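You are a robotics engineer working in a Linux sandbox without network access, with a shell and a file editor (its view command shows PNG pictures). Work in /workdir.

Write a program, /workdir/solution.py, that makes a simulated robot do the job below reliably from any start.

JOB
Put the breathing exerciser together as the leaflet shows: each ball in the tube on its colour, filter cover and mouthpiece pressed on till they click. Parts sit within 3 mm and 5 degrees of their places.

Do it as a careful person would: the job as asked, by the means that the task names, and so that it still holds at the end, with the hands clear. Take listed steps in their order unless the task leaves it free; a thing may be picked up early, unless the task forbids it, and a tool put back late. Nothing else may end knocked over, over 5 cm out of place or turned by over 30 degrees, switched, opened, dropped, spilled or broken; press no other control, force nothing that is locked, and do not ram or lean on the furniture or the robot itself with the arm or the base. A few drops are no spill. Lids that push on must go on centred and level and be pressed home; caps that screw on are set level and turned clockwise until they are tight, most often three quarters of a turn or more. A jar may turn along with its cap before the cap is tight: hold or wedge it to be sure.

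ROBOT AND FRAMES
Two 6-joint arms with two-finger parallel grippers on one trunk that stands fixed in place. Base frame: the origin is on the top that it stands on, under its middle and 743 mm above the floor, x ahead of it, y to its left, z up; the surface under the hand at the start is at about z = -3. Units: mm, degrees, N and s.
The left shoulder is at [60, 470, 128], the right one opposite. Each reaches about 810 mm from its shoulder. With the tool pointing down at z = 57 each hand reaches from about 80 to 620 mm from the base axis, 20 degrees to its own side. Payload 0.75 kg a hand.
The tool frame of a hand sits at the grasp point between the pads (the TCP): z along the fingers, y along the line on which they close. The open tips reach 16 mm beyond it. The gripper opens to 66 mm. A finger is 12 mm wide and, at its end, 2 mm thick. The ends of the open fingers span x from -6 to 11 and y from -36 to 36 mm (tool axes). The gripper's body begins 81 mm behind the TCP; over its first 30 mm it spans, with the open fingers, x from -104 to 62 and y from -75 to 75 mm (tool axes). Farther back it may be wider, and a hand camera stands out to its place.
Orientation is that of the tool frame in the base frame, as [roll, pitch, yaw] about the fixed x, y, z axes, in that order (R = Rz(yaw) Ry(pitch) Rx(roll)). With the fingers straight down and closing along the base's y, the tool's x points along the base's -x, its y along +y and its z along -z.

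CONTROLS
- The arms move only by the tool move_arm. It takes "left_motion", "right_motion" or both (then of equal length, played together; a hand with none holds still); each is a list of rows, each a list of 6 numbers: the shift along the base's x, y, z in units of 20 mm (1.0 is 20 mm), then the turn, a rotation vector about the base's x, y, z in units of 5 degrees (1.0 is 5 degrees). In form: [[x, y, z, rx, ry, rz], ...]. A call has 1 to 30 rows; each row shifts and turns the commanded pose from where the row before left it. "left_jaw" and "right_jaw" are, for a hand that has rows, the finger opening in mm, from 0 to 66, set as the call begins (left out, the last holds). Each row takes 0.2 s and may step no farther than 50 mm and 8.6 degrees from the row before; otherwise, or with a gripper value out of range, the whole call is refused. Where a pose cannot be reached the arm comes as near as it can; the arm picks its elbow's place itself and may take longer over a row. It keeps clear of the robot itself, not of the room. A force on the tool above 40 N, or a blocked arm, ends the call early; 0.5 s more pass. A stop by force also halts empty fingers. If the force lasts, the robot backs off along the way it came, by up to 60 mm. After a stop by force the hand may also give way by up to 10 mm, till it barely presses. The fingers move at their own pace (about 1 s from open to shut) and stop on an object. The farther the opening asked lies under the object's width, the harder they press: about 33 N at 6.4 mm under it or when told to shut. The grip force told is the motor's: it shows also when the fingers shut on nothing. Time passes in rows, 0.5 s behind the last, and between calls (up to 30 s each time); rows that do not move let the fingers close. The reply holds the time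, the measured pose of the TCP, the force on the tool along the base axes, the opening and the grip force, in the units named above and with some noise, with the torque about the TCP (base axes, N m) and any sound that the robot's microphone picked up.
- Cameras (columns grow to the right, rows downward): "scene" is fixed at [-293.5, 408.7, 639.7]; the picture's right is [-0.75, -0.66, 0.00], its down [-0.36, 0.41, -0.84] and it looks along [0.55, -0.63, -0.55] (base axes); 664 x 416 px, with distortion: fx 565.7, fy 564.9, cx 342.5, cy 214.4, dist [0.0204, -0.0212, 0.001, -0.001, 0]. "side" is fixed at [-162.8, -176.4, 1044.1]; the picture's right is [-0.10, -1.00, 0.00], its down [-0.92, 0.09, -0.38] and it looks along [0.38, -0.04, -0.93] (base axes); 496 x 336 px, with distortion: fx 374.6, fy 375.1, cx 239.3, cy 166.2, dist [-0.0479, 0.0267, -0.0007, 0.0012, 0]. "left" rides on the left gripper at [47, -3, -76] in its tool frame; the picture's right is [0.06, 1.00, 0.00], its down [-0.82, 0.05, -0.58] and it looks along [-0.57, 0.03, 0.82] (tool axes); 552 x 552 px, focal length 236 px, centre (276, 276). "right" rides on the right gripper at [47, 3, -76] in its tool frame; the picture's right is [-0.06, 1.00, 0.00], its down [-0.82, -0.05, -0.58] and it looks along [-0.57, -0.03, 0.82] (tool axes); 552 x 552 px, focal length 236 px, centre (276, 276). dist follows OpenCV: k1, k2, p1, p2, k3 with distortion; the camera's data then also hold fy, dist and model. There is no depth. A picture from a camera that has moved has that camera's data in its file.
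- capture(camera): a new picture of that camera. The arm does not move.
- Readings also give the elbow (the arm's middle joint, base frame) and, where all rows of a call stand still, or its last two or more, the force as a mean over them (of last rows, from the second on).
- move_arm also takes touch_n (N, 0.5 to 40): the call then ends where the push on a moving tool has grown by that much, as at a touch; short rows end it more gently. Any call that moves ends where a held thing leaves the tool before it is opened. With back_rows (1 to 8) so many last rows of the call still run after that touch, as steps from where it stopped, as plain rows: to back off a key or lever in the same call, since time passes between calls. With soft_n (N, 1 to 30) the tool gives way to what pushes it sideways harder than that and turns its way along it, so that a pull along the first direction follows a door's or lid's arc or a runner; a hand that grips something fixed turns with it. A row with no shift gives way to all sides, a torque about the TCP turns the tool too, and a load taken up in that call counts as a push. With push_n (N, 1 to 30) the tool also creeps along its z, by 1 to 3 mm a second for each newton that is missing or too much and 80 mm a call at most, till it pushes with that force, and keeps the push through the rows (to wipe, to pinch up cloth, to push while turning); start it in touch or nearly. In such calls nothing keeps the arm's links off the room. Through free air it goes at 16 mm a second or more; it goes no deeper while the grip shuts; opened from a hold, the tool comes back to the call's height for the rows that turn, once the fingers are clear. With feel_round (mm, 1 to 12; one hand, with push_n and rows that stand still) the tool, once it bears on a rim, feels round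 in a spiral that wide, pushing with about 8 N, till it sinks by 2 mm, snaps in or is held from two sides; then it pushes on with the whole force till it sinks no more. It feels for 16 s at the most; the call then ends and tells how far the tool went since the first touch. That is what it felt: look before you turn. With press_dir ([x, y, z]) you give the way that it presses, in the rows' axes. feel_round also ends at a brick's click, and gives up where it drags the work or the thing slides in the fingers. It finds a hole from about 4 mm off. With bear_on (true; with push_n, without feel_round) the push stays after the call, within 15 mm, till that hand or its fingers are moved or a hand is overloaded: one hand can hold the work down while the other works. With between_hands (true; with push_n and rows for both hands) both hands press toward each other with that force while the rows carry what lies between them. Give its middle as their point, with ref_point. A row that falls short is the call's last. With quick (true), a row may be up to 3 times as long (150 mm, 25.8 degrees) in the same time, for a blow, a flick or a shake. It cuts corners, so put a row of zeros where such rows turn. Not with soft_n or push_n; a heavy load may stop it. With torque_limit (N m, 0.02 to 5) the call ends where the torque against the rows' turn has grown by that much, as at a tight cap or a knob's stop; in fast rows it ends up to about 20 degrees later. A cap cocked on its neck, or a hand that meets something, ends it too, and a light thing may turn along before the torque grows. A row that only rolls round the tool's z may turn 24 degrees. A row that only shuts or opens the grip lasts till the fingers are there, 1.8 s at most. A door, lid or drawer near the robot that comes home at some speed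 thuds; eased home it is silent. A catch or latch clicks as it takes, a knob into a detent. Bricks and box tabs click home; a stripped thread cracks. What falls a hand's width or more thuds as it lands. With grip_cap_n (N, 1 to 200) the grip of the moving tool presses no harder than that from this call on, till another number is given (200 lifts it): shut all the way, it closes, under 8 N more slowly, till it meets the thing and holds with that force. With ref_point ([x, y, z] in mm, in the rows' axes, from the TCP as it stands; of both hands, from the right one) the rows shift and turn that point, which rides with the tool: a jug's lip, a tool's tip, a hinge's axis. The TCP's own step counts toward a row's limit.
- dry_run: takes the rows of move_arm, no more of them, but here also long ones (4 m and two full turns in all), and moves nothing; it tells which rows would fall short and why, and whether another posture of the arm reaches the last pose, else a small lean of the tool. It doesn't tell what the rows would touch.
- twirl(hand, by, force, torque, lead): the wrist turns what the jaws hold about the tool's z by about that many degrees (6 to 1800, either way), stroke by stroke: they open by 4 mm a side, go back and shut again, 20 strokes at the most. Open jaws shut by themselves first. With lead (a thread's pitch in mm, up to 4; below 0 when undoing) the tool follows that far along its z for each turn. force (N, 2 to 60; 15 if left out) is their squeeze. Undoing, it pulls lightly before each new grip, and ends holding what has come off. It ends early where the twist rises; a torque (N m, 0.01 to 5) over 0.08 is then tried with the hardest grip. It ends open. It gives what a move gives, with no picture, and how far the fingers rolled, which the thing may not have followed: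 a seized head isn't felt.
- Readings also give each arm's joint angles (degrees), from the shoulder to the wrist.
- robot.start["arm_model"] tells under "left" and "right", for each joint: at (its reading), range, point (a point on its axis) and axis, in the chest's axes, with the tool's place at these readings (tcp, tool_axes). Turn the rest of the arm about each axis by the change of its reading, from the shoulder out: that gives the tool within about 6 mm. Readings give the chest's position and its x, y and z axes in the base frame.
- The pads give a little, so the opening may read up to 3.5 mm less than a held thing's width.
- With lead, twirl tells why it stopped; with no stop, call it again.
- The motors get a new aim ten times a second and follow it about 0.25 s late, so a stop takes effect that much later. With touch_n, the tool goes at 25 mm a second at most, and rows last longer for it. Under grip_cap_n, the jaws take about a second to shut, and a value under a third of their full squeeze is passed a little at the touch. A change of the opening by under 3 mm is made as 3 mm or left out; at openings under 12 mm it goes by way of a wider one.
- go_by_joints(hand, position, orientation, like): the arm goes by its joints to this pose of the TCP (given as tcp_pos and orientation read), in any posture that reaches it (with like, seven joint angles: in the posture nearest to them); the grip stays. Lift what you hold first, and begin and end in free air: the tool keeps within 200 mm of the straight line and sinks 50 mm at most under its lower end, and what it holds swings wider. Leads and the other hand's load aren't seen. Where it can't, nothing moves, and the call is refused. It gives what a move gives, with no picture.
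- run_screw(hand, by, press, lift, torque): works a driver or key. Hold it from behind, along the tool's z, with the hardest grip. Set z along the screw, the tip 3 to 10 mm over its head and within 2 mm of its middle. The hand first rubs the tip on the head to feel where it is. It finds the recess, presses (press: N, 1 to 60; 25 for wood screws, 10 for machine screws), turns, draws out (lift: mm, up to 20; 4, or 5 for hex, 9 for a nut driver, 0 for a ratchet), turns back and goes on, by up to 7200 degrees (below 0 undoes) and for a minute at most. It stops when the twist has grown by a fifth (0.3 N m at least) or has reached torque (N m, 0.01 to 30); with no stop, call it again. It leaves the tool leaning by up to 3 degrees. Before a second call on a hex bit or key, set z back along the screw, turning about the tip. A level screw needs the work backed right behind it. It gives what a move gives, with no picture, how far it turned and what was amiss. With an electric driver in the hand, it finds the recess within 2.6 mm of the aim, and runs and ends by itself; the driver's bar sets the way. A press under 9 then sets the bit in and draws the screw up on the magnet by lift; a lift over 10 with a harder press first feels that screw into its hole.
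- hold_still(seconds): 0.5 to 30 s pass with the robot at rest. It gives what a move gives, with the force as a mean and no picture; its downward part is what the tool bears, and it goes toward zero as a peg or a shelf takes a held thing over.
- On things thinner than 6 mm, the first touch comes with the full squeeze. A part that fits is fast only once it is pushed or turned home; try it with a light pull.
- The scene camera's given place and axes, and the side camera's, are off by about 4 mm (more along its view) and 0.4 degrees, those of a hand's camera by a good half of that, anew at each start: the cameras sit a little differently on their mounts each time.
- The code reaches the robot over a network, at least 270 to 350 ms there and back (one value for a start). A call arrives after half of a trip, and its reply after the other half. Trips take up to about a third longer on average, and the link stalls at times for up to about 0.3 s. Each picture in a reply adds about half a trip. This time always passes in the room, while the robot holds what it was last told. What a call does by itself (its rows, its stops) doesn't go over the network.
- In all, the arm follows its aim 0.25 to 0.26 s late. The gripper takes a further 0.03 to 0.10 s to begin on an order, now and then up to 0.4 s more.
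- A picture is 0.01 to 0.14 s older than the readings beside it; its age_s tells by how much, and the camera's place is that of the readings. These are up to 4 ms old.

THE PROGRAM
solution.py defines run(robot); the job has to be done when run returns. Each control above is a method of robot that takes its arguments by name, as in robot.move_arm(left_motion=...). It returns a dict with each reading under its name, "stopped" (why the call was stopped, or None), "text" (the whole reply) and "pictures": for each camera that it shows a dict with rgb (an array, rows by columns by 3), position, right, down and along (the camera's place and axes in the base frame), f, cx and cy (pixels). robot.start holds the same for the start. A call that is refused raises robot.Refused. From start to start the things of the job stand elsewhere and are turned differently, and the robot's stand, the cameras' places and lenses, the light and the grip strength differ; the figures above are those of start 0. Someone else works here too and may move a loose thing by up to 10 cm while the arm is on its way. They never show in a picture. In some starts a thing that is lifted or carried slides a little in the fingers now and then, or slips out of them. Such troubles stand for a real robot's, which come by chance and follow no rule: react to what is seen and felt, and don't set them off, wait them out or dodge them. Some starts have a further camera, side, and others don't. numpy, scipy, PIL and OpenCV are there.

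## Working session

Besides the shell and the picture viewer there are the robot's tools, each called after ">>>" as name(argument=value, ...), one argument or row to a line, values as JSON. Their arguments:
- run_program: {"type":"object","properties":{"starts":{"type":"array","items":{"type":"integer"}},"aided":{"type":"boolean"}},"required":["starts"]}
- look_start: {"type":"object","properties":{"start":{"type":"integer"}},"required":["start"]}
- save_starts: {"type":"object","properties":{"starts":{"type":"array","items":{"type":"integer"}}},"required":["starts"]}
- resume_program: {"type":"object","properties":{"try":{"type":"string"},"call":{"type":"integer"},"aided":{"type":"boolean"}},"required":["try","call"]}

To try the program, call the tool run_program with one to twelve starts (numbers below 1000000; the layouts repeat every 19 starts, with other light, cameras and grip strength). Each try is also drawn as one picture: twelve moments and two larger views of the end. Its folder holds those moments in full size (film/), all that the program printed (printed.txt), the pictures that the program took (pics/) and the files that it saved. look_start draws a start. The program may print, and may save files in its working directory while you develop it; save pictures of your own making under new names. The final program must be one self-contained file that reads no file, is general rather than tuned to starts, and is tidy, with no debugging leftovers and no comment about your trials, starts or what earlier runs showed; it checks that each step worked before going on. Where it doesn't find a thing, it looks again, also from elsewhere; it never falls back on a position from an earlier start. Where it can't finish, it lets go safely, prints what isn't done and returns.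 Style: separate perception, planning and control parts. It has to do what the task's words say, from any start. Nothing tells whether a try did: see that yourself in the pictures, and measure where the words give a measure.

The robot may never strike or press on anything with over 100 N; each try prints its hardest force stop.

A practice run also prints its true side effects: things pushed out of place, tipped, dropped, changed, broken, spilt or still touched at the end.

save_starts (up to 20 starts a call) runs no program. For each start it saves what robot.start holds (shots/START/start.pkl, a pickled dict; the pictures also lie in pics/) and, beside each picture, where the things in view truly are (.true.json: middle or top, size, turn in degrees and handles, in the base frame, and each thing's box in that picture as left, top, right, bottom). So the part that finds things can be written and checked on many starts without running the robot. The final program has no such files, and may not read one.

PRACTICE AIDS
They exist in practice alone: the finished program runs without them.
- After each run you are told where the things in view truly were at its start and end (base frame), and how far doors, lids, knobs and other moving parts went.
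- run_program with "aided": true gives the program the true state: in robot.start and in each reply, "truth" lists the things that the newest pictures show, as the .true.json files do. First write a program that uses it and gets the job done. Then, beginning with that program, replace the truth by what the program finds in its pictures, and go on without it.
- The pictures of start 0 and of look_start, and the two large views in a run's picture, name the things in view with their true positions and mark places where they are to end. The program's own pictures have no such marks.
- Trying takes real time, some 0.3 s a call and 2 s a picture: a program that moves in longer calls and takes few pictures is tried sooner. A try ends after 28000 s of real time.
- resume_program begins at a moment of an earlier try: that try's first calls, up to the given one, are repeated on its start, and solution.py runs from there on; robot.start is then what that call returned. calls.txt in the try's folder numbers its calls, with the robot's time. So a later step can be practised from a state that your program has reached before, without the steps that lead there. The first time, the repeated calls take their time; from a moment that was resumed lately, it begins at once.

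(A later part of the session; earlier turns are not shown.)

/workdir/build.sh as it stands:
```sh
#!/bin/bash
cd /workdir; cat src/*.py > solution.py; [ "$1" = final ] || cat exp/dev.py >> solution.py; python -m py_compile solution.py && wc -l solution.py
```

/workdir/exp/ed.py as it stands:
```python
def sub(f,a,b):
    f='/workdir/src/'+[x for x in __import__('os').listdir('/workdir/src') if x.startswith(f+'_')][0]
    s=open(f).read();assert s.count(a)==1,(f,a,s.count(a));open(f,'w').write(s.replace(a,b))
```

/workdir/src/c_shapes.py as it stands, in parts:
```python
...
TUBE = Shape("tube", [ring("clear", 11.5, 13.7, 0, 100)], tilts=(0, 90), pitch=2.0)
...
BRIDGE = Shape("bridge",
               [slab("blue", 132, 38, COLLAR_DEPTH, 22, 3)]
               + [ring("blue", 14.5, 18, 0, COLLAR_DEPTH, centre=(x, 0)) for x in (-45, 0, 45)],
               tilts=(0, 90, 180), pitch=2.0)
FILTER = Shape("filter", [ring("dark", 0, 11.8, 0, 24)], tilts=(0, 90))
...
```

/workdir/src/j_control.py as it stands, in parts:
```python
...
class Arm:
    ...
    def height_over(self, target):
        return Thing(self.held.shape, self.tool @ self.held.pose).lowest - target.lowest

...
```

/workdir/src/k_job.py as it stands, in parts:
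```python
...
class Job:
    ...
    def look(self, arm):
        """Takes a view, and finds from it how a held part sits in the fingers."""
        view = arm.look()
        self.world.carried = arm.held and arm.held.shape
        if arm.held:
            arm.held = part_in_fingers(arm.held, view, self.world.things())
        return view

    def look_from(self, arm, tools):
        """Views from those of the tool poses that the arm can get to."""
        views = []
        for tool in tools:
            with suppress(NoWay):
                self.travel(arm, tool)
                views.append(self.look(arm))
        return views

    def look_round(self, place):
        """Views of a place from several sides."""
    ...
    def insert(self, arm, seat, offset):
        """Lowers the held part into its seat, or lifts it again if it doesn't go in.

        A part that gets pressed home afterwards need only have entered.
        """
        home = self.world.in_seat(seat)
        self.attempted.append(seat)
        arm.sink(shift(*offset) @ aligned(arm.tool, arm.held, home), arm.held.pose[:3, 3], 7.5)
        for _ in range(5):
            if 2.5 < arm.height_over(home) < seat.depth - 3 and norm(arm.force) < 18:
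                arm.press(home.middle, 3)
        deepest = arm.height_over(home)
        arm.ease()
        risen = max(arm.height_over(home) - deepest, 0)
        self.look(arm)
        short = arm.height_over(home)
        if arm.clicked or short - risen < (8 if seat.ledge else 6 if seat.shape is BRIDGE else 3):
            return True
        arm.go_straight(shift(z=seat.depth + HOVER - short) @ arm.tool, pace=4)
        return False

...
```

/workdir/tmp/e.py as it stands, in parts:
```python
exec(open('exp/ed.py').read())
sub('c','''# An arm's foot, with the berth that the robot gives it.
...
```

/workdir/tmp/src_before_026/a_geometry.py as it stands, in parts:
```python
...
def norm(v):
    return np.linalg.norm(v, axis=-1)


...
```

View /workdir/tmp/a.png

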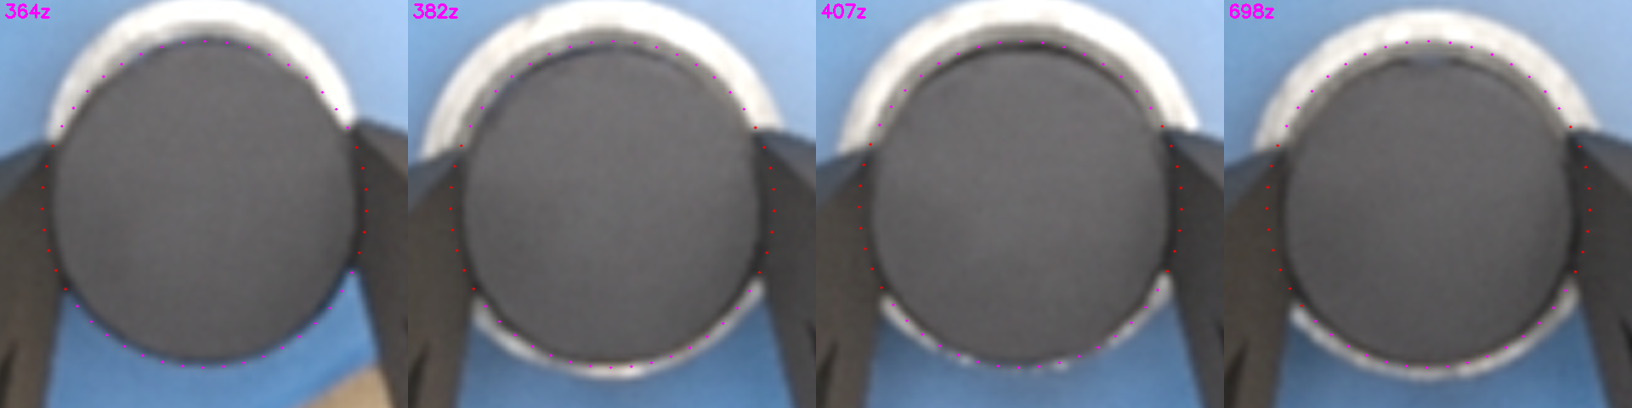

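```bash
cd /workdir && python - <<'E'
exec(open('exp/ed.py').read())
sub('k','''        A part that gets pressed home afterwards need only have entered.
''','''        A part that gets pressed home afterwards need only have entered. A look tells if it has
        slid in the fingers instead, save for the filter, which merges with its socket's shade.
''')
sub('k','''        self.look(arm)
        short = arm.height_over(home)
        if arm.clicked or short - risen < (8 if seat.ledge else 6 if seat.shape is BRIDGE else 3):
''','''        if seat.shape is not FILTER:
            self.look(arm)
        short = arm.height_over(home)
        if arm.clicked or short - risen < (8 if seat.ledge else 3 if seat.shape is TUBE else 6):
''')
E
./build.sh; awk 'length>100' src/*.py; grep -n "PICK mouthpiece" -A110 runs/029_start7603/dev.txt | tail -100 | cut -c1-150 | grep -v "travel\|gap 3"
```

```text
2440 solution.py
325-[438   694]   fit mouthpiece held [ 342.6 -212.   105.6] d [-0.  0. -0.] [ 0. -0. -0.] 0.72
326-[438   694]   fit exerciser  [ 228.9 -152.2   61.4] d [ 0.1  0.4 -0.1] [-0.2 -0.2  0.2] 0.81
328-[441   698]   fit mouthpiece held [ 296.5 -192.5   90.5] d [ 0.1 -0.   0.1] [ 0.1 -0.1  0. ] 0.78
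329-[441   698]   fit filter cover  [ 296.7 -193.    34.1] d [ 0.3 -0.6  0.3] [ 0.1 -0.1  0. ] 0.79
330-[441   698]   SPIGOT [ 0.3 -0.6]
331-[443   700]   home_in 2 [-0.5 -0.2  0.7 -0.   0.1  0.2]
332-[444   702]     sink/press 0 [ 296.5 -192.8   56.6] F [1.  0.3 2.1] gap 22.4
333-[445   703]     sink/press 0 [ 296.8 -192.9   55.2] F [ 0.4 -0.1  2.5] gap 22.4
334-[446   704]     sink/press 0 [ 296.6 -192.9   54.3] F [-2.  -1.3  7.6] gap 22.4
335-[448   705]   fit mouthpiece held [ 297.8 -191.5   80.1] d [-0.   0.  -0.1] [ 0. -0.  0.] 0.79
336-[449   708]   PUSH mouthpiece False short 34.6 [0.5 0.7] 6
338-[451   710]   fit mouthpiece held [ 333.3 -277.3  112.2] d [-0.  -0.1  0. ] [-0.2  0.2  0. ] 0.75
340-[453   712]   fit mouthpiece held [ 342.5 -212.4  105.9] d [-0.  0. -0.] [-0. -0.  0.] 0.74
341-[453   712]   fit exerciser  [ 228.8 -152.2   61.2] d [-0.1  0.1 -0.2] [-0.  0.  0.] 0.80
343-[456   715]   fit mouthpiece held [ 294.9 -191.4   91.1] d [-0. -0. -0.] [ 0. -0.  0.] 0.77
344-[456   715]   fit filter cover  [ 296.5 -192.7   33.9] d [ 0.2 -0.3  0.2] [ 0.1  0.  -0. ] 0.77
345-[456   715]   SPIGOT [ 0.2 -0.3]
346-[460   720]   home_in 4 [ 0.2 -0.2 -0.1 -0.   0.1  0. ]
347-[461   721]     sink/press 0 [ 295.7 -193.1   56.5] F [0.9 0.5 1.6] gap 22.4
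348-[462   722]     sink/press 0 [ 296.3 -192.6   55.8] F [0.5 0.9 2.5] gap 22.4
349-[463   724]     sink/press 0 [ 297.  -192.6   54.7] F [ 0.8 -0.5  3.6] gap 22.4
350-[464   724]     sink/press 0 [ 297.  -192.2   54.9] F [ 0.4 -3.2 11.4] gap 22.4
351-[466   726]   fit mouthpiece held [ 297.7 -191.6   79.7] d [ 0.   0.1 -0.1] [-0.3 -0.   0. ] 0.72
352-[467   729]   PUSH mouthpiece False short 34.2 [0.9 0. ] 7
354-[469   731]   fit mouthpiece held [ 331.3 -277.2  110.6] d [-0.  -0.1  0.1] [-0.1  0.1 -0. ] 0.72
356-[471   733]   fit mouthpiece held [ 343.1 -212.8  105.4] d [-0. -0.  0.] [-0.   0.1 -0. ] 0.72
357-[471   733]   fit exerciser  [ 228.8 -151.8   61.2] d [-0.1  0.3 -0. ] [-0.  0. -0.] 0.79
359-[474   736]   fit mouthpiece held [ 297.3 -191.6   91.9] d [ 0.  -0.   0.1] [0. 0. 0.] 0.75
360-[474   736]   fit filter cover  [ 296.4 -192.8   33.7] d [ 0.3 -0.6  0.2] [ 0.2 -0.3 -0. ] 0.80
361-[474   736]   SPIGOT [ 0.3 -0.6]
362-[476   739]   home_in 2 [-0.3  0.1  0.2 -0.2  0.2  0.2]
363-[477   740]     sink/press 0 [ 297.6 -192.7   55.8] F [1.4 0.8 1.6] gap 22.4
364-[478   741]     sink/press 0 [ 297.5 -192.6   55.5] F [ 0.5 -0.6  2.9] gap 22.4
365-[479   742]     sink/press 0 [ 297.4 -192.6   55.2] F [ 2.1 -1.3  7.5] gap 22.4
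366-[480   743]     sink/press 0 [ 297.4 -192.3   55. ] F [ 0.7 -2.7  8.5] gap 22.4
367-[482   744]   fit mouthpiece held [ 297.8 -191.6   80. ] d [ 0.1  0.  -0. ] [-0.2  0.   0. ] 0.77
368-[483   747]   PUSH mouthpiece False short 35.5 [1.3 0.2] 7
370-[485   749]   fit mouthpiece held [ 331.3 -276.1  109. ] d [-0.  -0.   0.1] [ 0.   0.1 -0. ] 0.74
372-[487   751]   fit mouthpiece held [ 344.3 -210.2  106.4] d [-0.  0. -0.] [0. 0. 0.] 0.73
373-[487   751]   fit exerciser  [ 229.1 -152.1   61.3] d [ 0.4 -0.3  0.1] [-0.1 -0.  -0. ] 0.81
375-[490   755]   fit mouthpiece held [ 295.7 -191.2   91.4] d [0.1 0.  0. ] [ 0.  -0.1  0. ] 0.77
376-[490   755]   fit filter cover  [ 296.5 -192.6   33.9] d [-0.  -0.1  0.1] [0.2 0.2 0. ] 0.75
377-[490   755]   SPIGOT [-0.  -0.1]
378-[492   758]   home_in 2 [-0.1 -0.1 -0.3 -0.2  0.3  0. ]
379-[493   759]     sink/press 0 [ 295.4 -190.8   56.2] F [2.7 0.5 2. ] gap 22.4
380-[494   760]     sink/press 0 [ 295.5 -190.8   56.2] F [ 0.8 -0.9  3.6] gap 22.4
381-[495   761]     sink/press 0 [ 295.6 -190.9   56.1] F [-0.1 -1.3  8.3] gap 22.4
382-[497   762]   fit mouthpiece held [ 296.1 -190.4   80.8] d [ 0. -0.  0.] [ 0.  -0.1  0. ] 0.76
383-[498   765]   PUSH mouthpiece False short 35.0 [-1.3  1.8] 6
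385-[500   767]   fit mouthpiece held [ 305.  -243.3  105.6] d [-0.1 -0.  -0.1] [-0.1  0.2 -0. ] 0.75
387-[502   769]   fit mouthpiece held [ 341.9 -213.   105.9] d [0.1 0.  0.1] [ 0. -0. -0.] 0.73
388-[502   769]   fit exerciser  [ 229.2 -151.9   61.5] d [0.  0.2 0.2] [0.  0.1 0.1] 0.79
390-[505   772]   fit mouthpiece held [ 296.5 -191.1   91.4] d [ 0.  -0.   0.1] [ 0.1 -0.1 -0. ] 0.76
391-[505   772]   fit filter cover  [ 296.7 -192.7   34.1] d [ 0.1 -0.5  0.2] [ 0.1 -0.1 -0. ] 0.76
392-[505   772]   SPIGOT [ 0.1 -0.5]
393-[510   778]   home_in 5 [-0.3  0.1 -1.1  0.1  0.  -0.3]
394-[511   780]     sink/press 0 [ 297.6 -193.1   56.9] F [-4.1 -1.2 -2.4] gap 22.4
395-[512   780]     sink/press 0 [ 297.  -193.9   55.1] F [-4.3 -1.1  1.3] gap 22.4
396-[513   782]     sink/press 0 [ 297.  -193.9   55.1] F [ 0.  -1.1  2. ] gap 22.4
397-[514   783]     sink/press 0 [ 296.6 -193.5   53.4] F [ 0.7 -0.4  2.6] gap 22.4
398-[515   784]     sink/press 0 [ 296.9 -192.8   52.8] F [2.2 0.6 5.2] gap 22.4
399-[516   785]     sink/press 0 [ 296.5 -193.    51.9] F [2.5 0.9 5.2] gap 22.4
400-[517   786]     sink/press 0 [ 296.6 -193.    51.9] F [1.  0.7 5.5] gap 22.4
401-[518   787]     sink/press 0 [ 296.3 -193.3   51.1] F [-2.6 -0.5  6.4] gap 22.4
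402-[519   788]     sink/press 0 [ 296.3 -193.4   48.5] F [-0.5  0.4  7.6] gap 22.4
403-[520   790]     sink/press 3 [ 296.3 -193.4   46.7] F [1.2 0.9 8.3] gap 22.4
404-[521   792]     sink/press 3 [ 296.3 -193.4   46.5] F [ 0.  -0.4 10.5] gap 22.4
405-[522   794]     sink/press 3 [ 296.5 -193.3   45.7] F [ 0.1 -0.3 14.7] gap 22.4
406-[523   796]     sink/press 3 [ 296.5 -193.2   45. ] F [-0.6 -1.5 18.9] gap 22.4
407-[525   797]   fit mouthpiece held [ 296.8 -192.4   69.6] d [0.1 0.1 0. ] [ 0.2 -0.2  0. ] 0.75
408-[525   797]   PUSH mouthpiece True short 4.7 [ 0.4 -0.6] 15
409-[526   800]     sink/press 3.5 [ 301.5 -199.8   73.1] F [-0.7  0.2  1.8] gap 22.4
410-[527   802]     sink/press 3.5 [ 301.5 -199.8   73. ] F [ 0.6 -0.1  6.9] gap 22.4
411-[528   804]     sink/press 3.5 [ 301.5 -199.8   73. ] F [0.8 0.1 9.2] gap 22.4
412-[529   806]     sink/press 3.5 [ 301.5 -199.8   73. ] F [-1.8  1.  11.7] gap 22.4
413-[530   808]     sink/press 3.5 [ 301.5 -199.8   72.8] F [ 0.6 -1.1 19.7] gap 22.4
414-[531   810]   TEXT ['heard: snap']
415-[531   810]     sink/press 3.5 [ 301.6 -199.9   69.4] F [ 0.3  1.6 16.3] gap 22.4
417-[535   815]   fit exerciser  [ 229.  -152.1   61.2] d [-0.2 -0.2 -0.3] [-0.1 -0.1 -0.2] 0.72
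418-[535   815]   fit mouthpiece  [ 296.8 -192.9   66.2] d [ 0.4 -0.7  1.4] [-0.4 -0.6  0. ] 0.81
419-[535   815]   SEEN mouthpiece [ 0.7 -0.8  1.4 -0.4 -0.6  0. ]
420-[535   815]   HOME mouthpiece True
```

```bash
cd /workdir && ./build.sh final && (python -m pyflakes solution.py 2>&1 | head); grep -n "truth\|open(\|pickle\|_log" solution.py; sed -n 1,40p solution.py; cp solution.py tmp/final_a.py
```

```text
2360 solution.py
python3.13: No module named pyflakes
"""Puts the breathing exerciser together.

Sections: geometry, arm model, shapes, perception, planning, control and the job itself.
Lengths are in mm and angles in radians; a pose is a 4 x 4 matrix in the base frame.
"""
import itertools
from contextlib import suppress
from dataclasses import dataclass, field, replace
from functools import cache, cached_property

import cv2
import numpy as np
from scipy import ndimage, sparse
from scipy.optimize import nnls
from scipy.sparse.csgraph import connected_components, dijkstra
from scipy.spatial.transform import Rotation

# ======================================================================================
# Geometry
# ======================================================================================

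DEG = np.pi / 180
X, Y, Z = range(3)
UP = np.array([0.0, 0.0, 1.0])


def norm(v):
    return np.linalg.norm(v, axis=-1)


def unit(v):
    return v / (norm(v)[..., None] + 1e-12)


def make_pose(rotation=np.eye(3), position=np.zeros(3)):
    rotation, position = np.asarray(rotation), np.asarray(position)
    pose = np.zeros(np.broadcast_shapes(rotation.shape[:-2], position.shape[:-1]) + (4, 4))
    pose[..., :3, :3], pose[..., :3, 3], pose[..., 3, 3] = rotation, position, 1
    return pose
```

>>> run_program(
  starts=[11400,11401,11402,11403,11404,11405,11406,11407,11408,11409],
)

```text
start 11400: the program ran to its end; ended at 701 s after 462 calls; force stops 0; side effects: none; picture: runs/032_start11400/film.png
truly, at the start (base frame, mm): exerciser base middle [132.0, -222.0, 8.0], turned 131.0 degrees; clear tube middle [210.0, 105.0, 45.0], turned -156.0 degrees; red ball middle [332.0, -147.0, 5.0], turned -120.0 degrees; clear tube middle [381.0, -153.0, 9.0], turned 3.0 degrees; yellow ball middle [182.0, -21.0, 5.0], turned 44.0 degrees; clear tube middle [313.0, 77.0, 45.0], turned -33.0 degrees; green ball middle [501.0, 13.0, 5.0], turned -59.0 degrees; top bridge middle [219.0, -582.0, 6.0], turned -84.0 degrees; filter middle [274.0, -82.0, 7.0], turned -135.0 degrees; filter cover middle [304.0, -381.0, 17.0], turned 62.0 degrees; mouthpiece middle [341.0, -196.0, 9.0], turned 35.0 degrees; drying board middle [404.0, 19.0, 6.0], turned -102.0 degrees; exerciser leaflet middle [544.0, -262.0, 128.0], turned -102.0 degrees
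truly, at the end (base frame, mm): exerciser base middle [132.0, -232.0, 8.0], turned 133.0 degrees; clear tube middle [116.0, -226.0, 57.0], turned -152.0 degrees; red ball middle [177.0, -292.0, 17.0], turned -107.0 degrees; clear tube middle [147.0, -259.0, 57.0], turned 169.0 degrees; yellow ball middle [147.0, -259.0, 17.0], turned 98.0 degrees; clear tube middle [178.0, -292.0, 57.0], turned -9.0 degrees; green ball middle [116.0, -226.0, 17.0], turned 59.0 degrees; top bridge middle [147.0, -258.0, 108.0], turned 133.0 degrees; filter middle [74.0, -180.0, 19.0], turned 131.0 degrees; filter cover middle [74.0, -180.0, 30.0], turned 178.0 degrees; mouthpiece middle [74.0, -179.0, 61.0], turned 176.0 degrees; exerciser leaflet middle [544.0, -262.0, 128.0], turned -102.0 degrees
The exerciser is put together.

start 11401: the program ran to its end; ended at 695 s after 438 calls; force stops 0; side effects: none; picture: runs/032_start11401/film.png
truly, at the start (base frame, mm): exerciser base middle [254.0, -63.0, 4.0], turned -18.0 degrees; clear tube middle [254.0, 370.0, 41.0], turned -140.0 degrees; red ball middle [232.0, 156.0, 1.0], turned -46.0 degrees; clear tube middle [306.0, 283.0, 41.0], turned -60.0 degrees; yellow ball middle [372.0, 72.0, 1.0], turned 158.0 degrees; clear tube middle [230.0, 262.0, 41.0], turned 172.0 degrees; green ball middle [410.0, 14.0, 1.0], turned 55.0 degrees; top bridge middle [466.0, -92.0, 2.0], turned -145.0 degrees; filter middle [390.0, -223.0, 3.0], turned 136.0 degrees; filter cover middle [256.0, -257.0, 13.0], turned 135.0 degrees; mouthpiece middle [317.0, -362.0, 4.0], turned 61.0 degrees; drying board middle [471.0, 295.0, 2.0], turned -93.0 degrees; exerciser leaflet middle [657.0, 36.0, 124.0], turned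 -93.0 degrees
truly, at the end (base frame, mm): exerciser base middle [254.0, -60.0, 4.0], turned -20.0 degrees; clear tube middle [229.0, -42.0, 53.0], turned -132.0 degrees; red ball middle [185.0, -26.0, 13.0], turned -4.0 degrees; clear tube middle [271.0, -58.0, 53.0], turned -65.0 degrees; yellow ball middle [227.0, -43.0, 13.0], turned 179.0 degrees; clear tube middle [186.0, -27.0, 53.0], turned 114.0 degrees; green ball middle [270.0, -57.0, 13.0], turned -12.0 degrees; top bridge middle [229.0, -42.0, 104.0], turned 160.0 degrees; filter middle [330.0, -79.0, 15.0], turned -109.0 degrees; filter cover middle [330.0, -79.0, 26.0], turned -67.0 degrees; mouthpiece middle [330.0, -79.0, 57.0], turned -50.0 degrees; drying board middle [471.0, 295.0, 2.0], turned -93.0 degrees
The exerciser is put together.

start 11402: the program ran to its end; ended at 948 s after 653 calls; force stops 0; side effects: none; picture: runs/032_start11402/film.png
truly, at the start (base frame, mm): exerciser base middle [301.0, -96.0, 7.0], turned 13.0 degrees; clear tube middle [338.0, 198.0, 44.0], turned -110.0 degrees; red ball middle [360.0, 348.0, 4.0], turned 20.0 degrees; clear tube middle [237.0, 34.0, 44.0], turned -87.0 degrees; yellow ball middle [614.0, 270.0, 4.0], turned 97.0 degrees; clear tube middle [466.0, 0.0, 44.0], turned 154.0 degrees; green ball middle [360.0, 50.0, 4.0], turned -119.0 degrees; top bridge middle [311.0, -469.0, 5.0], turned -40.0 degrees; filter middle [526.0, -312.0, 6.0], turned -144.0 degrees; filter cover middle [380.0, -272.0, 16.0], turned 7.0 degrees; mouthpiece middle [593.0, -333.0, 7.0], turned 119.0 degrees; drying board middle [450.0, 179.0, 5.0], turned -87.0 degrees; exerciser leaflet middle [667.0, -64.0, 127.0], turned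 -86.0 degrees
truly, at the end (base frame, mm): exerciser base middle [299.0, -97.0, 7.0], turned 13.0 degrees; clear tube middle [224.0, -106.0, 56.0], turned -140.0 degrees; red ball middle [224.0, -106.0, 16.0], turned -40.0 degrees; clear tube middle [312.0, -85.0, 56.0], turned -101.0 degrees; yellow ball middle [267.0, -95.0, 16.0], turned 21.0 degrees; clear tube middle [268.0, -95.0, 56.0], turned 117.0 degrees; green ball middle [312.0, -84.0, 16.0], turned -162.0 degrees; top bridge middle [268.0, -95.0, 107.0], turned 13.0 degrees; filter middle [373.0, -71.0, 18.0], turned 33.0 degrees; filter cover middle [373.0, -71.0, 29.0], turned 9.0 degrees; mouthpiece middle [373.0, -71.0, 60.0], turned -28.0 degrees; pot of basil middle [632.0, 480.0, 119.0], turned -75.0 degrees
The exerciser is put together.

start 11403: the program ran to its end; ended at 692 s after 417 calls; force stops 0; side effects: none; picture: runs/032_start11403/film.png
truly, at the start (base frame, mm): exerciser base middle [227.0, -155.0, 4.0], turned -37.0 degrees; clear tube middle [305.0, 342.0, 41.0], turned -98.0 degrees; red ball middle [433.0, -36.0, 1.0], turned -69.0 degrees; clear tube middle [364.0, 42.0, 41.0], turned -97.0 degrees; yellow ball middle [289.0, 221.0, 1.0], turned -5.0 degrees; clear tube middle [176.0, 138.0, 41.0], turned -87.0 degrees; green ball middle [382.0, 237.0, 9.0], turned 68.0 degrees; top bridge middle [446.0, -418.0, 2.0], turned 93.0 degrees; filter middle [366.0, -342.0, 3.0], turned -45.0 degrees; filter cover middle [297.0, -357.0, 13.0], turned -88.0 degrees; mouthpiece middle [99.0, -302.0, 5.0], turned -31.0 degrees; drying board middle [383.0, 177.0, 2.0], turned -92.0 degrees; exerciser leaflet middle [570.0, -73.0, 124.0], turned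 -91.0 degrees
truly, at the end (base frame, mm): exerciser base middle [227.0, -155.0, 4.0], turned -37.0 degrees; clear tube middle [208.0, -130.0, 53.0], turned -133.0 degrees; red ball middle [172.0, -105.0, 13.0], turned 15.0 degrees; clear tube middle [172.0, -103.0, 53.0], turned -122.0 degrees; yellow ball middle [208.0, -130.0, 13.0], turned -41.0 degrees; clear tube middle [244.0, -157.0, 53.0], turned -103.0 degrees; green ball middle [246.0, -158.0, 13.0], turned 29.0 degrees; top bridge middle [209.0, -130.0, 104.0], turned 143.0 degrees; filter middle [294.0, -195.0, 15.0], turned 64.0 degrees; filter cover middle [295.0, -195.0, 26.0], turned -111.0 degrees; mouthpiece middle [294.0, -195.0, 57.0], turned -33.0 degrees; pot of basil middle [581.0, 467.0, 116.0], turned -79.0 degrees; drying board middle [383.0, 177.0, 2.0], turned -92.0 degrees
The exerciser is put together.

start 11404: the program ran to its end; ended at 720 s after 460 calls; force stops 0; side effects: none; picture: runs/032_start11404/film.png
truly, at the start (base frame, mm): exerciser base middle [385.0, -65.0, 11.0], turned -96.0 degrees; clear tube middle [274.0, 14.0, 48.0], turned 1.0 degrees; red ball middle [531.0, 5.0, 8.0], turned 149.0 degrees; clear tube middle [502.0, -73.0, 48.0], turned -23.0 degrees; yellow ball middle [370.0, 179.0, 8.0], turned 155.0 degrees; clear tube middle [371.0, 93.0, 48.0], turned -68.0 degrees; green ball middle [636.0, 152.0, 8.0], turned 46.0 degrees; top bridge middle [522.0, -450.0, 9.0], turned 58.0 degrees; filter middle [460.0, -144.0, 10.0], turned -123.0 degrees; filter cover middle [331.0, -275.0, 20.0], turned -90.0 degrees; mouthpiece middle [222.0, -145.0, 11.0], turned -169.0 degrees; drying board middle [491.0, 176.0,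 9.0], turned -95.0 degrees; exerciser leaflet middle [667.0, -90.0, 130.0], turned -95.0 degrees
truly, at the end (base frame, mm): exerciser base middle [384.0, -67.0, 11.0], turned -97.0 degrees; clear tube middle [391.0, -82.0, 60.0], turned -18.0 degrees; red ball middle [401.0, 5.0, 20.0], turned 140.0 degrees; clear tube middle [395.0, -38.0, 60.0], turned 24.0 degrees; yellow ball middle [396.0, -38.0, 20.0], turned 88.0 degrees; clear tube middle [401.0, 6.0, 60.0], turned -66.0 degrees; green ball middle [391.0, -82.0, 20.0], turned 39.0 degrees; top bridge middle [396.0, -38.0, 111.0], turned 83.0 degrees; filter middle [383.0, -145.0, 22.0], turned -147.0 degrees; filter cover middle [383.0, -145.0, 32.0], turned -4.0 degrees; mouthpiece middle [383.0, -145.0, 63.0], turned -83.0 degrees
The exerciser is put together.

start 11405: the program ran to its end; ended at 645 s after 420 calls; force stops 0; side effects: none; picture: runs/032_start11405/film.png
truly, at the start (base frame, mm): exerciser base middle [240.0, 79.0, 12.0], turned -140.0 degrees; clear tube middle [314.0, 293.0, 49.0], turned 29.0 degrees; red ball middle [257.0, 314.0, 9.0], turned 53.0 degrees; clear tube middle [496.0, 403.0, 57.0], turned 123.0 degrees; yellow ball middle [407.0, 89.0, 9.0], turned 105.0 degrees; clear tube middle [485.0, 321.0, 57.0], turned -151.0 degrees; green ball middle [459.0, 176.0, 9.0], turned -55.0 degrees; top bridge middle [299.0, -255.0, 10.0], turned -116.0 degrees; filter middle [427.0, 2.0, 11.0], turned 48.0 degrees; filter cover middle [373.0, -127.0, 21.0], turned 174.0 degrees; mouthpiece middle [176.0, -259.0, 12.0], turned -89.0 degrees; exerciser leaflet middle [588.0, 44.0, 131.0], turned -95.0 degrees; drying board middle [432.0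, 339.0, 10.0], turned -98.0 degrees
truly, at the end (base frame, mm): exerciser base middle [240.0, 81.0, 12.0], turned -141.0 degrees; clear tube middle [303.0, 122.0, 61.0], turned 8.0 degrees; clear tube middle [234.0, 65.0, 61.0], turned 80.0 degrees; yellow ball middle [269.0, 94.0, 21.0], turned 23.0 degrees; clear tube middle [269.0, 93.0, 61.0], turned 71.0 degrees; green ball middle [235.0, 65.0, 21.0], turned -121.0 degrees; top bridge middle [269.0, 94.0, 112.0], turned -141.0 degrees; filter middle [185.0, 25.0, 23.0], turned 55.0 degrees; filter cover middle [185.0, 25.0, 33.0], turned -137.0 degrees; mouthpiece middle [185.0, 25.0, 64.0], turned -65.0 degrees; drying board middle [432.0, 339.0, 10.0], turned -98.0 degrees
The exerciser is put together.

start 11406: the program ran to its end; ended at 845 s after 537 calls; force stops 0; side effects: none; picture: runs/032_start11406/film.png
truly, at the start (base frame, mm): exerciser base middle [404.0, 62.0, 5.0], turned 64.0 degrees; clear tube middle [221.0, 238.0, 42.0], turned -86.0 degrees; red ball middle [240.0, 412.0, 2.0], turned -49.0 degrees; clear tube middle [430.0, 458.0, 5.0], turned -9.0 degrees; yellow ball middle [250.0, 148.0, 2.0], turned 135.0 degrees; clear tube middle [587.0, 329.0, 42.0], turned 72.0 degrees; green ball middle [372.0, 222.0, 10.0], turned 116.0 degrees; top bridge middle [443.0, -272.0, 3.0], turned 100.0 degrees; filter middle [150.0, -347.0, 4.0], turned 84.0 degrees; filter cover middle [339.0, -241.0, 14.0], turned 159.0 degrees; mouthpiece middle [248.0, -120.0, 5.0], turned -59.0 degrees; drying board middle [432.0, 291.0, 3.0], turned -98.0 degrees; exerciser leaflet middle [592.0, 15.0, 124.0], turned -98.0 degrees
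truly, at the end (base frame, mm): exerciser base middle [405.0, 60.0, 5.0], turned 64.0 degrees; clear tube middle [405.0, 77.0, 54.0], turned -82.0 degrees; red ball middle [365.0, -4.0, 14.0], turned -74.0 degrees; clear tube middle [385.0, 36.0, 54.0], turned 59.0 degrees; yellow ball middle [385.0, 36.0, 14.0], turned 97.0 degrees; clear tube middle [365.0, -4.0, 54.0], turned 32.0 degrees; green ball middle [405.0, 77.0, 14.0], turned 30.0 degrees; top bridge middle [385.0, 37.0, 105.0], turned 64.0 degrees; filter middle [432.0, 133.0, 16.0], turned 42.0 degrees; filter cover middle [432.0, 134.0, 26.0], turned 161.0 degrees; mouthpiece middle [432.0, 133.0, 57.0], turned -74.0 degrees; drying board middle [432.0, 291.0, 3.0], turned -98.0 degrees
Looking again: the tube slipped out.
The exerciser is put together.

start 11407: the program ran to its end; ended at 702 s after 439 calls; force stops 0; side effects: none; picture: runs/032_start11407/film.png
truly, at the start (base frame, mm): exerciser base middle [218.0, -42.0, 4.0], turned -168.0 degrees; clear tube middle [254.0, 230.0, 49.0], turned -81.0 degrees; red ball middle [501.0, 326.0, 1.0], turned 18.0 degrees; clear tube middle [431.0, 295.0, 41.0], turned -130.0 degrees; yellow ball middle [368.0, 106.0, 1.0], turned 176.0 degrees; clear tube middle [368.0, -25.0, 41.0], turned -60.0 degrees; green ball middle [346.0, 49.0, 1.0], turned 27.0 degrees; top bridge middle [234.0, -460.0, 2.0], turned -3.0 degrees; filter middle [345.0, -242.0, 3.0], turned -35.0 degrees; filter cover middle [474.0, -297.0, 13.0], turned 105.0 degrees; mouthpiece middle [448.0, -227.0, 4.0], turned -97.0 degrees; drying board middle [256.0, 233.0, 2.0], turned -83.0 degrees; exerciser leaflet middle [564.0, 0.0, 123.0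], turned -79.0 degrees
truly, at the end (base frame, mm): exerciser base middle [218.0, -41.0, 4.0], turned -169.0 degrees; clear tube middle [294.0, -34.0, 53.0], turned -29.0 degrees; red ball middle [294.0, -34.0, 13.0], turned 3.0 degrees; clear tube middle [205.0, -52.0, 53.0], turned -117.0 degrees; yellow ball middle [250.0, -43.0, 13.0], turned -127.0 degrees; clear tube middle [249.0, -43.0, 53.0], turned -41.0 degrees; green ball middle [207.0, -52.0, 13.0], turned -21.0 degrees; top bridge middle [250.0, -43.0, 104.0], turned 12.0 degrees; filter middle [144.0, -64.0, 15.0], turned -67.0 degrees; filter cover middle [143.0, -64.0, 25.0], turned 35.0 degrees; mouthpiece middle [144.0, -64.0, 57.0], turned -139.0 degrees; pot of basil middle [476.0, 525.0, 116.0], turned -67.0 degrees; drying board middle [256.0, 233.0, 2.0], turned -83.0 degrees
The exerciser is put together.

start 11408: the program ran to its end; ended at 796 s after 495 calls; force stops 0; side effects: none; picture: runs/032_start11408/film.png
truly, at the start (base frame, mm): exerciser base middle [245.0, -44.0, 8.0], turned 83.0 degrees; clear tube middle [407.0, 268.0, 53.0], turned -42.0 degrees; red ball middle [172.0, 251.0, 5.0], turned 53.0 degrees; clear tube middle [425.0, 34.0, 8.0], turned -180.0 degrees; yellow ball middle [365.0, -184.0, 5.0], turned -15.0 degrees; clear tube middle [397.0, -16.0, 45.0], turned -11.0 degrees; green ball middle [403.0, 322.0, 5.0], turned 66.0 degrees; top bridge middle [194.0, -348.0, 6.0], turned 103.0 degrees; filter middle [445.0, -256.0, 7.0], turned -123.0 degrees; filter cover middle [580.0, -287.0, 17.0], turned 140.0 degrees; mouthpiece middle [389.0, -68.0, 8.0], turned -174.0 degrees; drying board middle [443.0, 185.0, 6.0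], turned -92.0 degrees; exerciser leaflet middle [626.0, -25.0, 127.0], turned -91.0 degrees; pot of basil middle [636.0, 494.0, 120.0], turned -79.0 degrees
truly, at the end (base frame, mm): exerciser base middle [246.0, -44.0, 8.0], turned 83.0 degrees; clear tube middle [240.0, -28.0, 57.0], turned -83.0 degrees; red ball middle [229.0, -118.0, 17.0], turned 26.0 degrees; clear tube middle [234.0, -73.0, 57.0], turned 24.0 degrees; yellow ball middle [234.0, -74.0, 17.0], turned 21.0 degrees; clear tube middle [229.0, -117.0, 57.0], turned 0.0 degrees; green ball middle [241.0, -29.0, 17.0], turned 57.0 degrees; top bridge middle [234.0, -73.0, 108.0], turned 83.0 degrees; filter middle [248.0, 34.0, 19.0], turned 135.0 degrees; filter cover middle [248.0, 34.0, 29.0], turned -39.0 degrees; mouthpiece middle [248.0, 34.0, 60.0], turned 55.0 degrees
The exerciser is put together.

start 11409: the program ran to its end; ended at 733 s after 477 calls; force stops 0; side effects: none; picture: runs/032_start11409/film.png
truly, at the start (base frame, mm): exerciser base middle [358.0, -60.0, 6.0], turned -163.0 degrees; clear tube middle [193.0, 178.0, 43.0], turned -179.0 degrees; red ball middle [303.0, 138.0, 3.0], turned 176.0 degrees; clear tube middle [88.0, 199.0, 43.0], turned 151.0 degrees; yellow ball middle [165.0, -48.0, 3.0], turned -46.0 degrees; clear tube middle [119.0, 30.0, 43.0], turned -66.0 degrees; green ball middle [250.0, 31.0, 3.0], turned -95.0 degrees; top bridge middle [483.0, -312.0, 4.0], turned 71.0 degrees; filter middle [360.0, 110.0, 5.0], turned -59.0 degrees; filter cover middle [320.0, -198.0, 15.0], turned 86.0 degrees; mouthpiece middle [391.0, -161.0, 6.0], turned -142.0 degrees; drying board middle [362.0, 284.0, 4.0],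 turned -85.0 degrees; exerciser leaflet middle [581.0, 51.0, 125.0], turned -85.0 degrees
truly, at the end (base frame, mm): exerciser base middle [358.0, -60.0, 6.0], turned -164.0 degrees; clear tube middle [389.0, -59.0, 55.0], turned 116.0 degrees; red ball middle [432.0, -46.0, 15.0], turned -177.0 degrees; clear tube middle [432.0, -46.0, 55.0], turned 150.0 degrees; yellow ball middle [389.0, -58.0, 15.0], turned -75.0 degrees; clear tube middle [346.0, -71.0, 55.0], turned -60.0 degrees; green ball middle [347.0, -71.0, 15.0], turned -152.0 degrees; top bridge middle [389.0, -58.0, 106.0], turned 16.0 degrees; filter middle [286.0, -90.0, 17.0], turned -57.0 degrees; filter cover middle [286.0, -89.0, 27.0], turned 103.0 degrees; mouthpiece middle [286.0, -89.0, 59.0], turned -168.0 degrees; drying board middle [362.0, 284.0, 4.0], turned -85.0 degrees; pot of basil middle [538.0, 589.0, 118.0], turned -73.0 degrees
The exerciser is put together.
```

```bash
cd /workdir && ls runs/032_start11405 runs/032_start11405/film; ls runs/032_start11405/pics | wc -l; cat > exp/meas.py <<'E'
import numpy as np
SE=dict(R=(-75,8,9),Y=(-30,8,9),G=(15,8,9),B=(-30,8,100),F=(78,8,11),C=(78,8,21),M=(78,8,52))
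def check(n,base,yaw,tubes,**parts):
    c,s=np.cos(np.radians(yaw)),np.sin(np.radians(yaw));Rm=np.array([[c,-s,0],[s,c,0],[0,0,1]])
    loc=lambda p:(np.array(p)-base)@Rm
    t=sorted(map(loc,tubes),key=lambda p:p[0])
    e={f'T{k}':np.linalg.norm(p-(x,8,49)) for k,(p,x) in enumerate(zip(t,(-75,-30,15)))}
    e|={k:np.linalg.norm(loc(p)-SE[k]) for k,p in parts.items()}
    print(n,f'worst {max(e.values()):.1f} mm |',*[f'{k} {v:.1f}' for k,v in e.items()])
E
cat > tmp/m32.py <<'E'
exec(open('exp/meas.py').read())
check(11400,(132,-232,8),133,[(116,-226,57),(147,-259,57),(178,-292,57)],R=(177,-292,17),Y=(147,-259,17),G=(116,-226,17),B=(147,-258,108),F=(74,-180,19),C=(74,-180,30),M=(74,-179,61))
check(11401,(254,-60,4),-20,[(229,-42,53),(271,-58,53),(186,-27,53)],R=(185,-26,13),Y=(227,-43,13),G=(270,-57,13),B=(229,-42,104),F=(330,-79,15),C=(330,-79,26),M=(330,-79,57))
check(11402,(299,-97,7),13,[(224,-106,56),(312,-85,56),(268,-95,56)],R=(224,-106,16),Y=(267,-95,16),G=(312,-84,16),B=(268,-95,107),F=(373,-71,18),C=(373,-71,29),M=(373,-71,60))
check(11403,(227,-155,4),-37,[(208,-130,53),(172,-103,53),(244,-157,53)],R=(172,-105,13),Y=(208,-130,13),G=(246,-158,13),B=(209,-130,104),F=(294,-195,15),C=(295,-195,26),M=(294,-195,57))
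check(11404,(384,-67,11),-97,[(391,-82,60),(395,-38,60),(401,6,60)],R=(401,5,20),Y=(396,-38,20),G=(391,-82,20),B=(396,-38,111),F=(383,-145,22),C=(383,-145,32),M=(383,-145,63))
check(11405,(240,81,12),-141,[(303,122,61),(234,65,61),(269,93,61)],Y=(269,94,21),G=(235,65,21),B=(269,94,112),F=(185,25,23),C=(185,25,33),M=(185,25,64))
check(11406,(405,60,5),64,[(405,77,54),(385,36,54),(365,-4,54)],R=(365,-4,14),Y=(385,36,14),G=(405,77,14),B=(385,37,105),F=(432,133,16),C=(432,134,26),M=(432,133,57))
check(11407,(218,-41,4),-169,[(294,-34,53),(205,-52,53),(249,-43,53)],R=(294,-34,13),Y=(250,-43,13),G=(207,-52,13),B=(250,-43,104),F=(144,-64,15),C=(143,-64,25),M=(144,-64,57))
check(11408,(246,-44,8),83,[(240,-28,57),(234,-73,57),(229,-117,57)],R=(229,-118,17),Y=(234,-74,17),G=(241,-29,17),B=(234,-73,108),F=(248,34,19),C=(248,34,29),M=(248,34,60))
check(11409,(358,-60,6),-164,[(389,-59,55),(432,-46,55),(346,-71,55)],R=(432,-46,15),Y=(389,-58,15),G=(347,-71,15),B=(389,-58,106),F=(286,-90,17),C=(286,-89,27),M=(286,-89,59))
E
python tmp/m32.py; grep -il "thud" runs/032*/calls.txt; head -5 runs/032_start11406/calls.txt
```

```text
runs/032_start11405:
calls.txt
film
film.png
pics
printed.txt
solution.py

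runs/032_start11405/film:
00_0s.png
01_31s.png
02_60s.png
03_87s.png
04_146s.png
05_191s.png
06_230s.png
07_289s.png
08_356s.png
09_439s.png
10_540s.png
11_645s.png
196
11400 worst 2.0 mm | T0 0.8 T1 0.6 T2 0.5 R 0.4 Y 0.6 G 0.5 B 1.5 F 1.1 C 1.5 M 2.0
11401 worst 1.7 mm | T0 0.3 T1 0.5 T2 0.4 R 1.5 Y 1.7 G 1.0 B 0.5 F 0.2 C 1.0 M 1.0
11402 worst 1.8 mm | T0 0.1 T1 1.0 T2 0.9 R 0.1 Y 1.4 G 1.8 B 1.0 F 0.7 C 1.2 M 1.2
11403 worst 2.2 mm | T0 0.5 T1 0.6 T2 0.7 R 1.5 Y 0.6 G 2.2 B 1.3 F 0.6 C 1.4 M 1.1
11404 worst 1.5 mm | T0 0.5 T1 0.6 T2 1.2 R 1.5 Y 0.4 G 1.2 B 0.4 F 0.7 C 0.7 M 0.7
11405 worst 1.7 mm | T0 0.3 T1 0.9 T2 0.7 Y 0.7 G 1.7 B 0.7 F 0.9 C 0.9 M 0.9
11406 worst 0.6 mm | T0 0.1 T1 0.6 T2 0.6 R 0.1 Y 0.6 G 0.6 B 0.6 F 0.6 C 0.4 M 0.6
11407 worst 2.2 mm | T0 1.0 T1 0.1 T2 0.3 R 1.0 Y 1.0 G 2.2 B 1.0 F 1.1 C 0.3 M 1.5
11408 worst 1.4 mm | T0 0.5 T1 0.4 T2 0.2 R 0.5 Y 1.3 G 1.4 B 0.4 F 0.6 C 0.6 M 0.6
11409 worst 1.5 mm | T0 1.1 T1 0.4 T2 0.9 R 1.1 Y 1.4 G 1.5 B 1.4 F 1.1 C 0.8 M 1.3
1 3.1 s move_arm
2 7.4 s move_arm
3 11.3 s move_arm
4 11.6 s capture
5 14.0 s move_arm
```

View /workdir/runs/032_start11405/film.png

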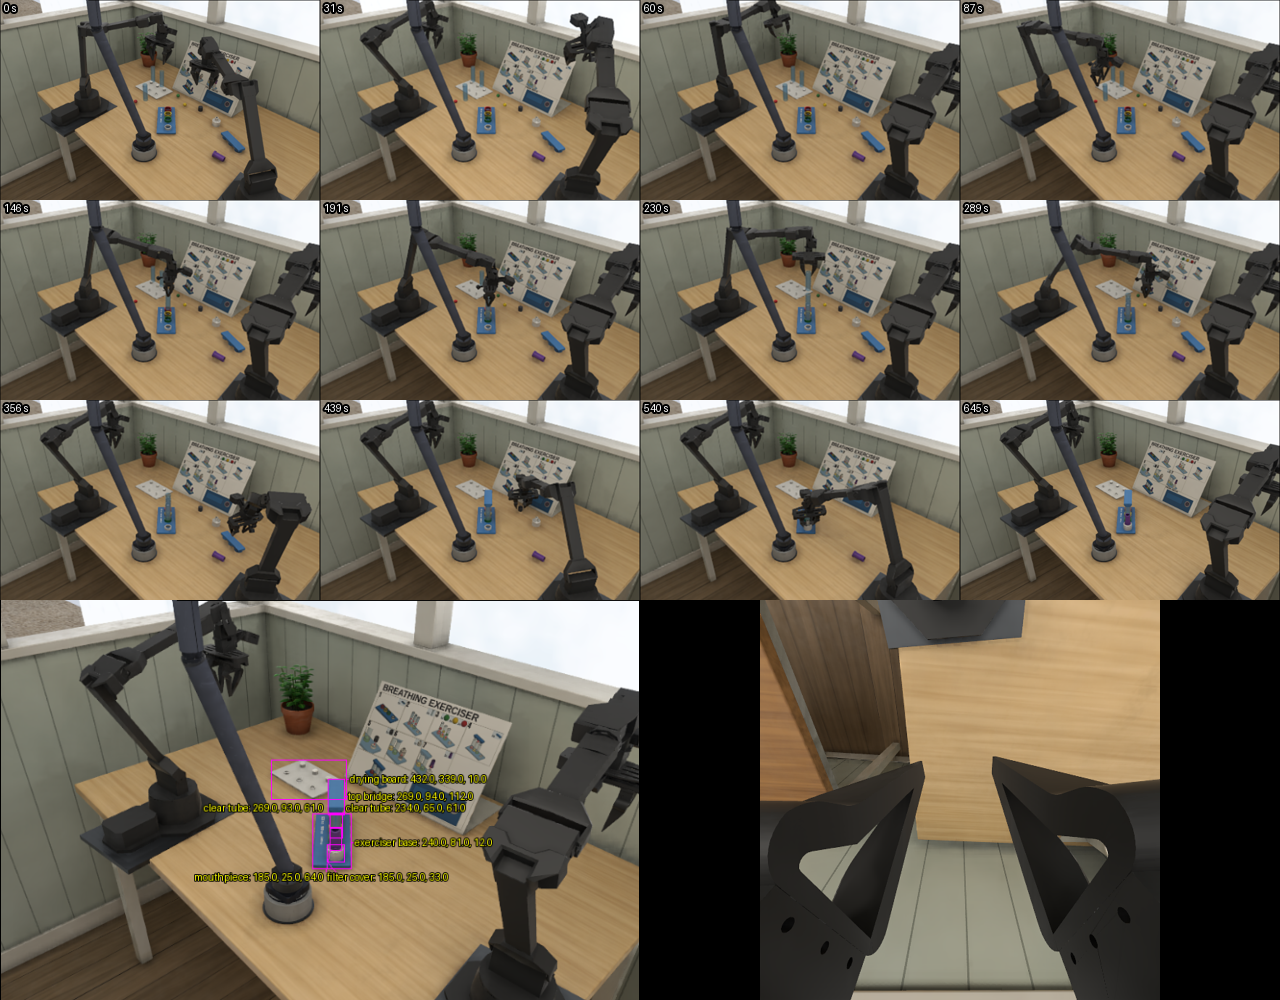

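View /workdir/runs/032_start11406/film.png

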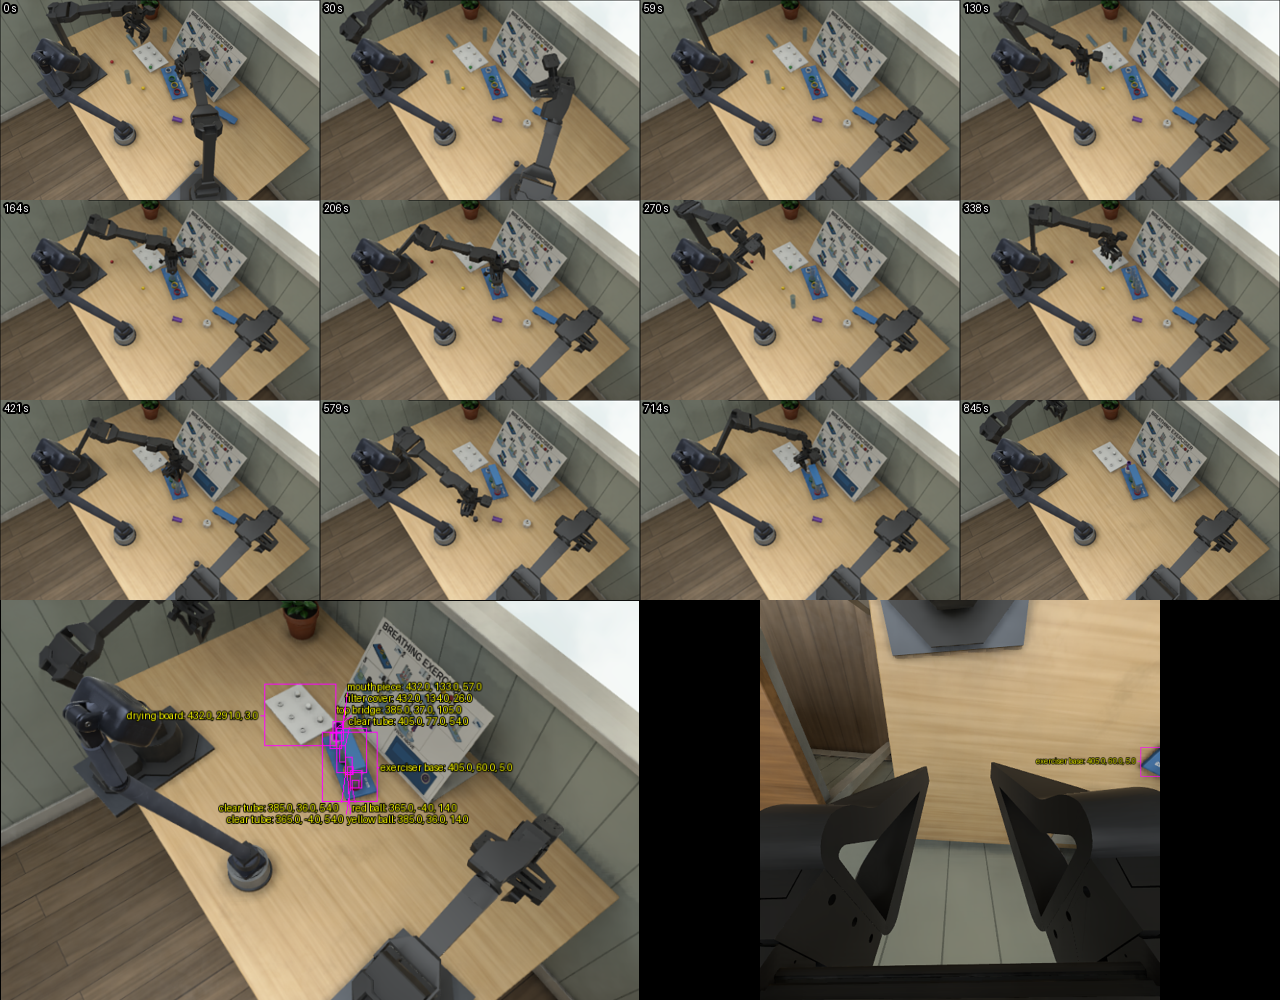

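```bash
cd /workdir && python - <<'E'
import glob,cv2,numpy as np
f=sorted(glob.glob('runs/032_start11405/pics/*.png'))[-4:];print(f)
im=[cv2.resize(cv2.imread(x)[60:400,106:446],(480,480),interpolation=cv2.INTER_CUBIC) for x in f if cv2.imread(x).shape[0]==552]
cv2.imwrite('tmp/a.png',np.hstack(im))
E
```

```text
['runs/032_start11405/pics/454_right.png', 'runs/032_start11405/pics/457_right.png', 'runs/032_start11405/pics/459_right.png', 'runs/032_start11405/pics/461_right.png']
```

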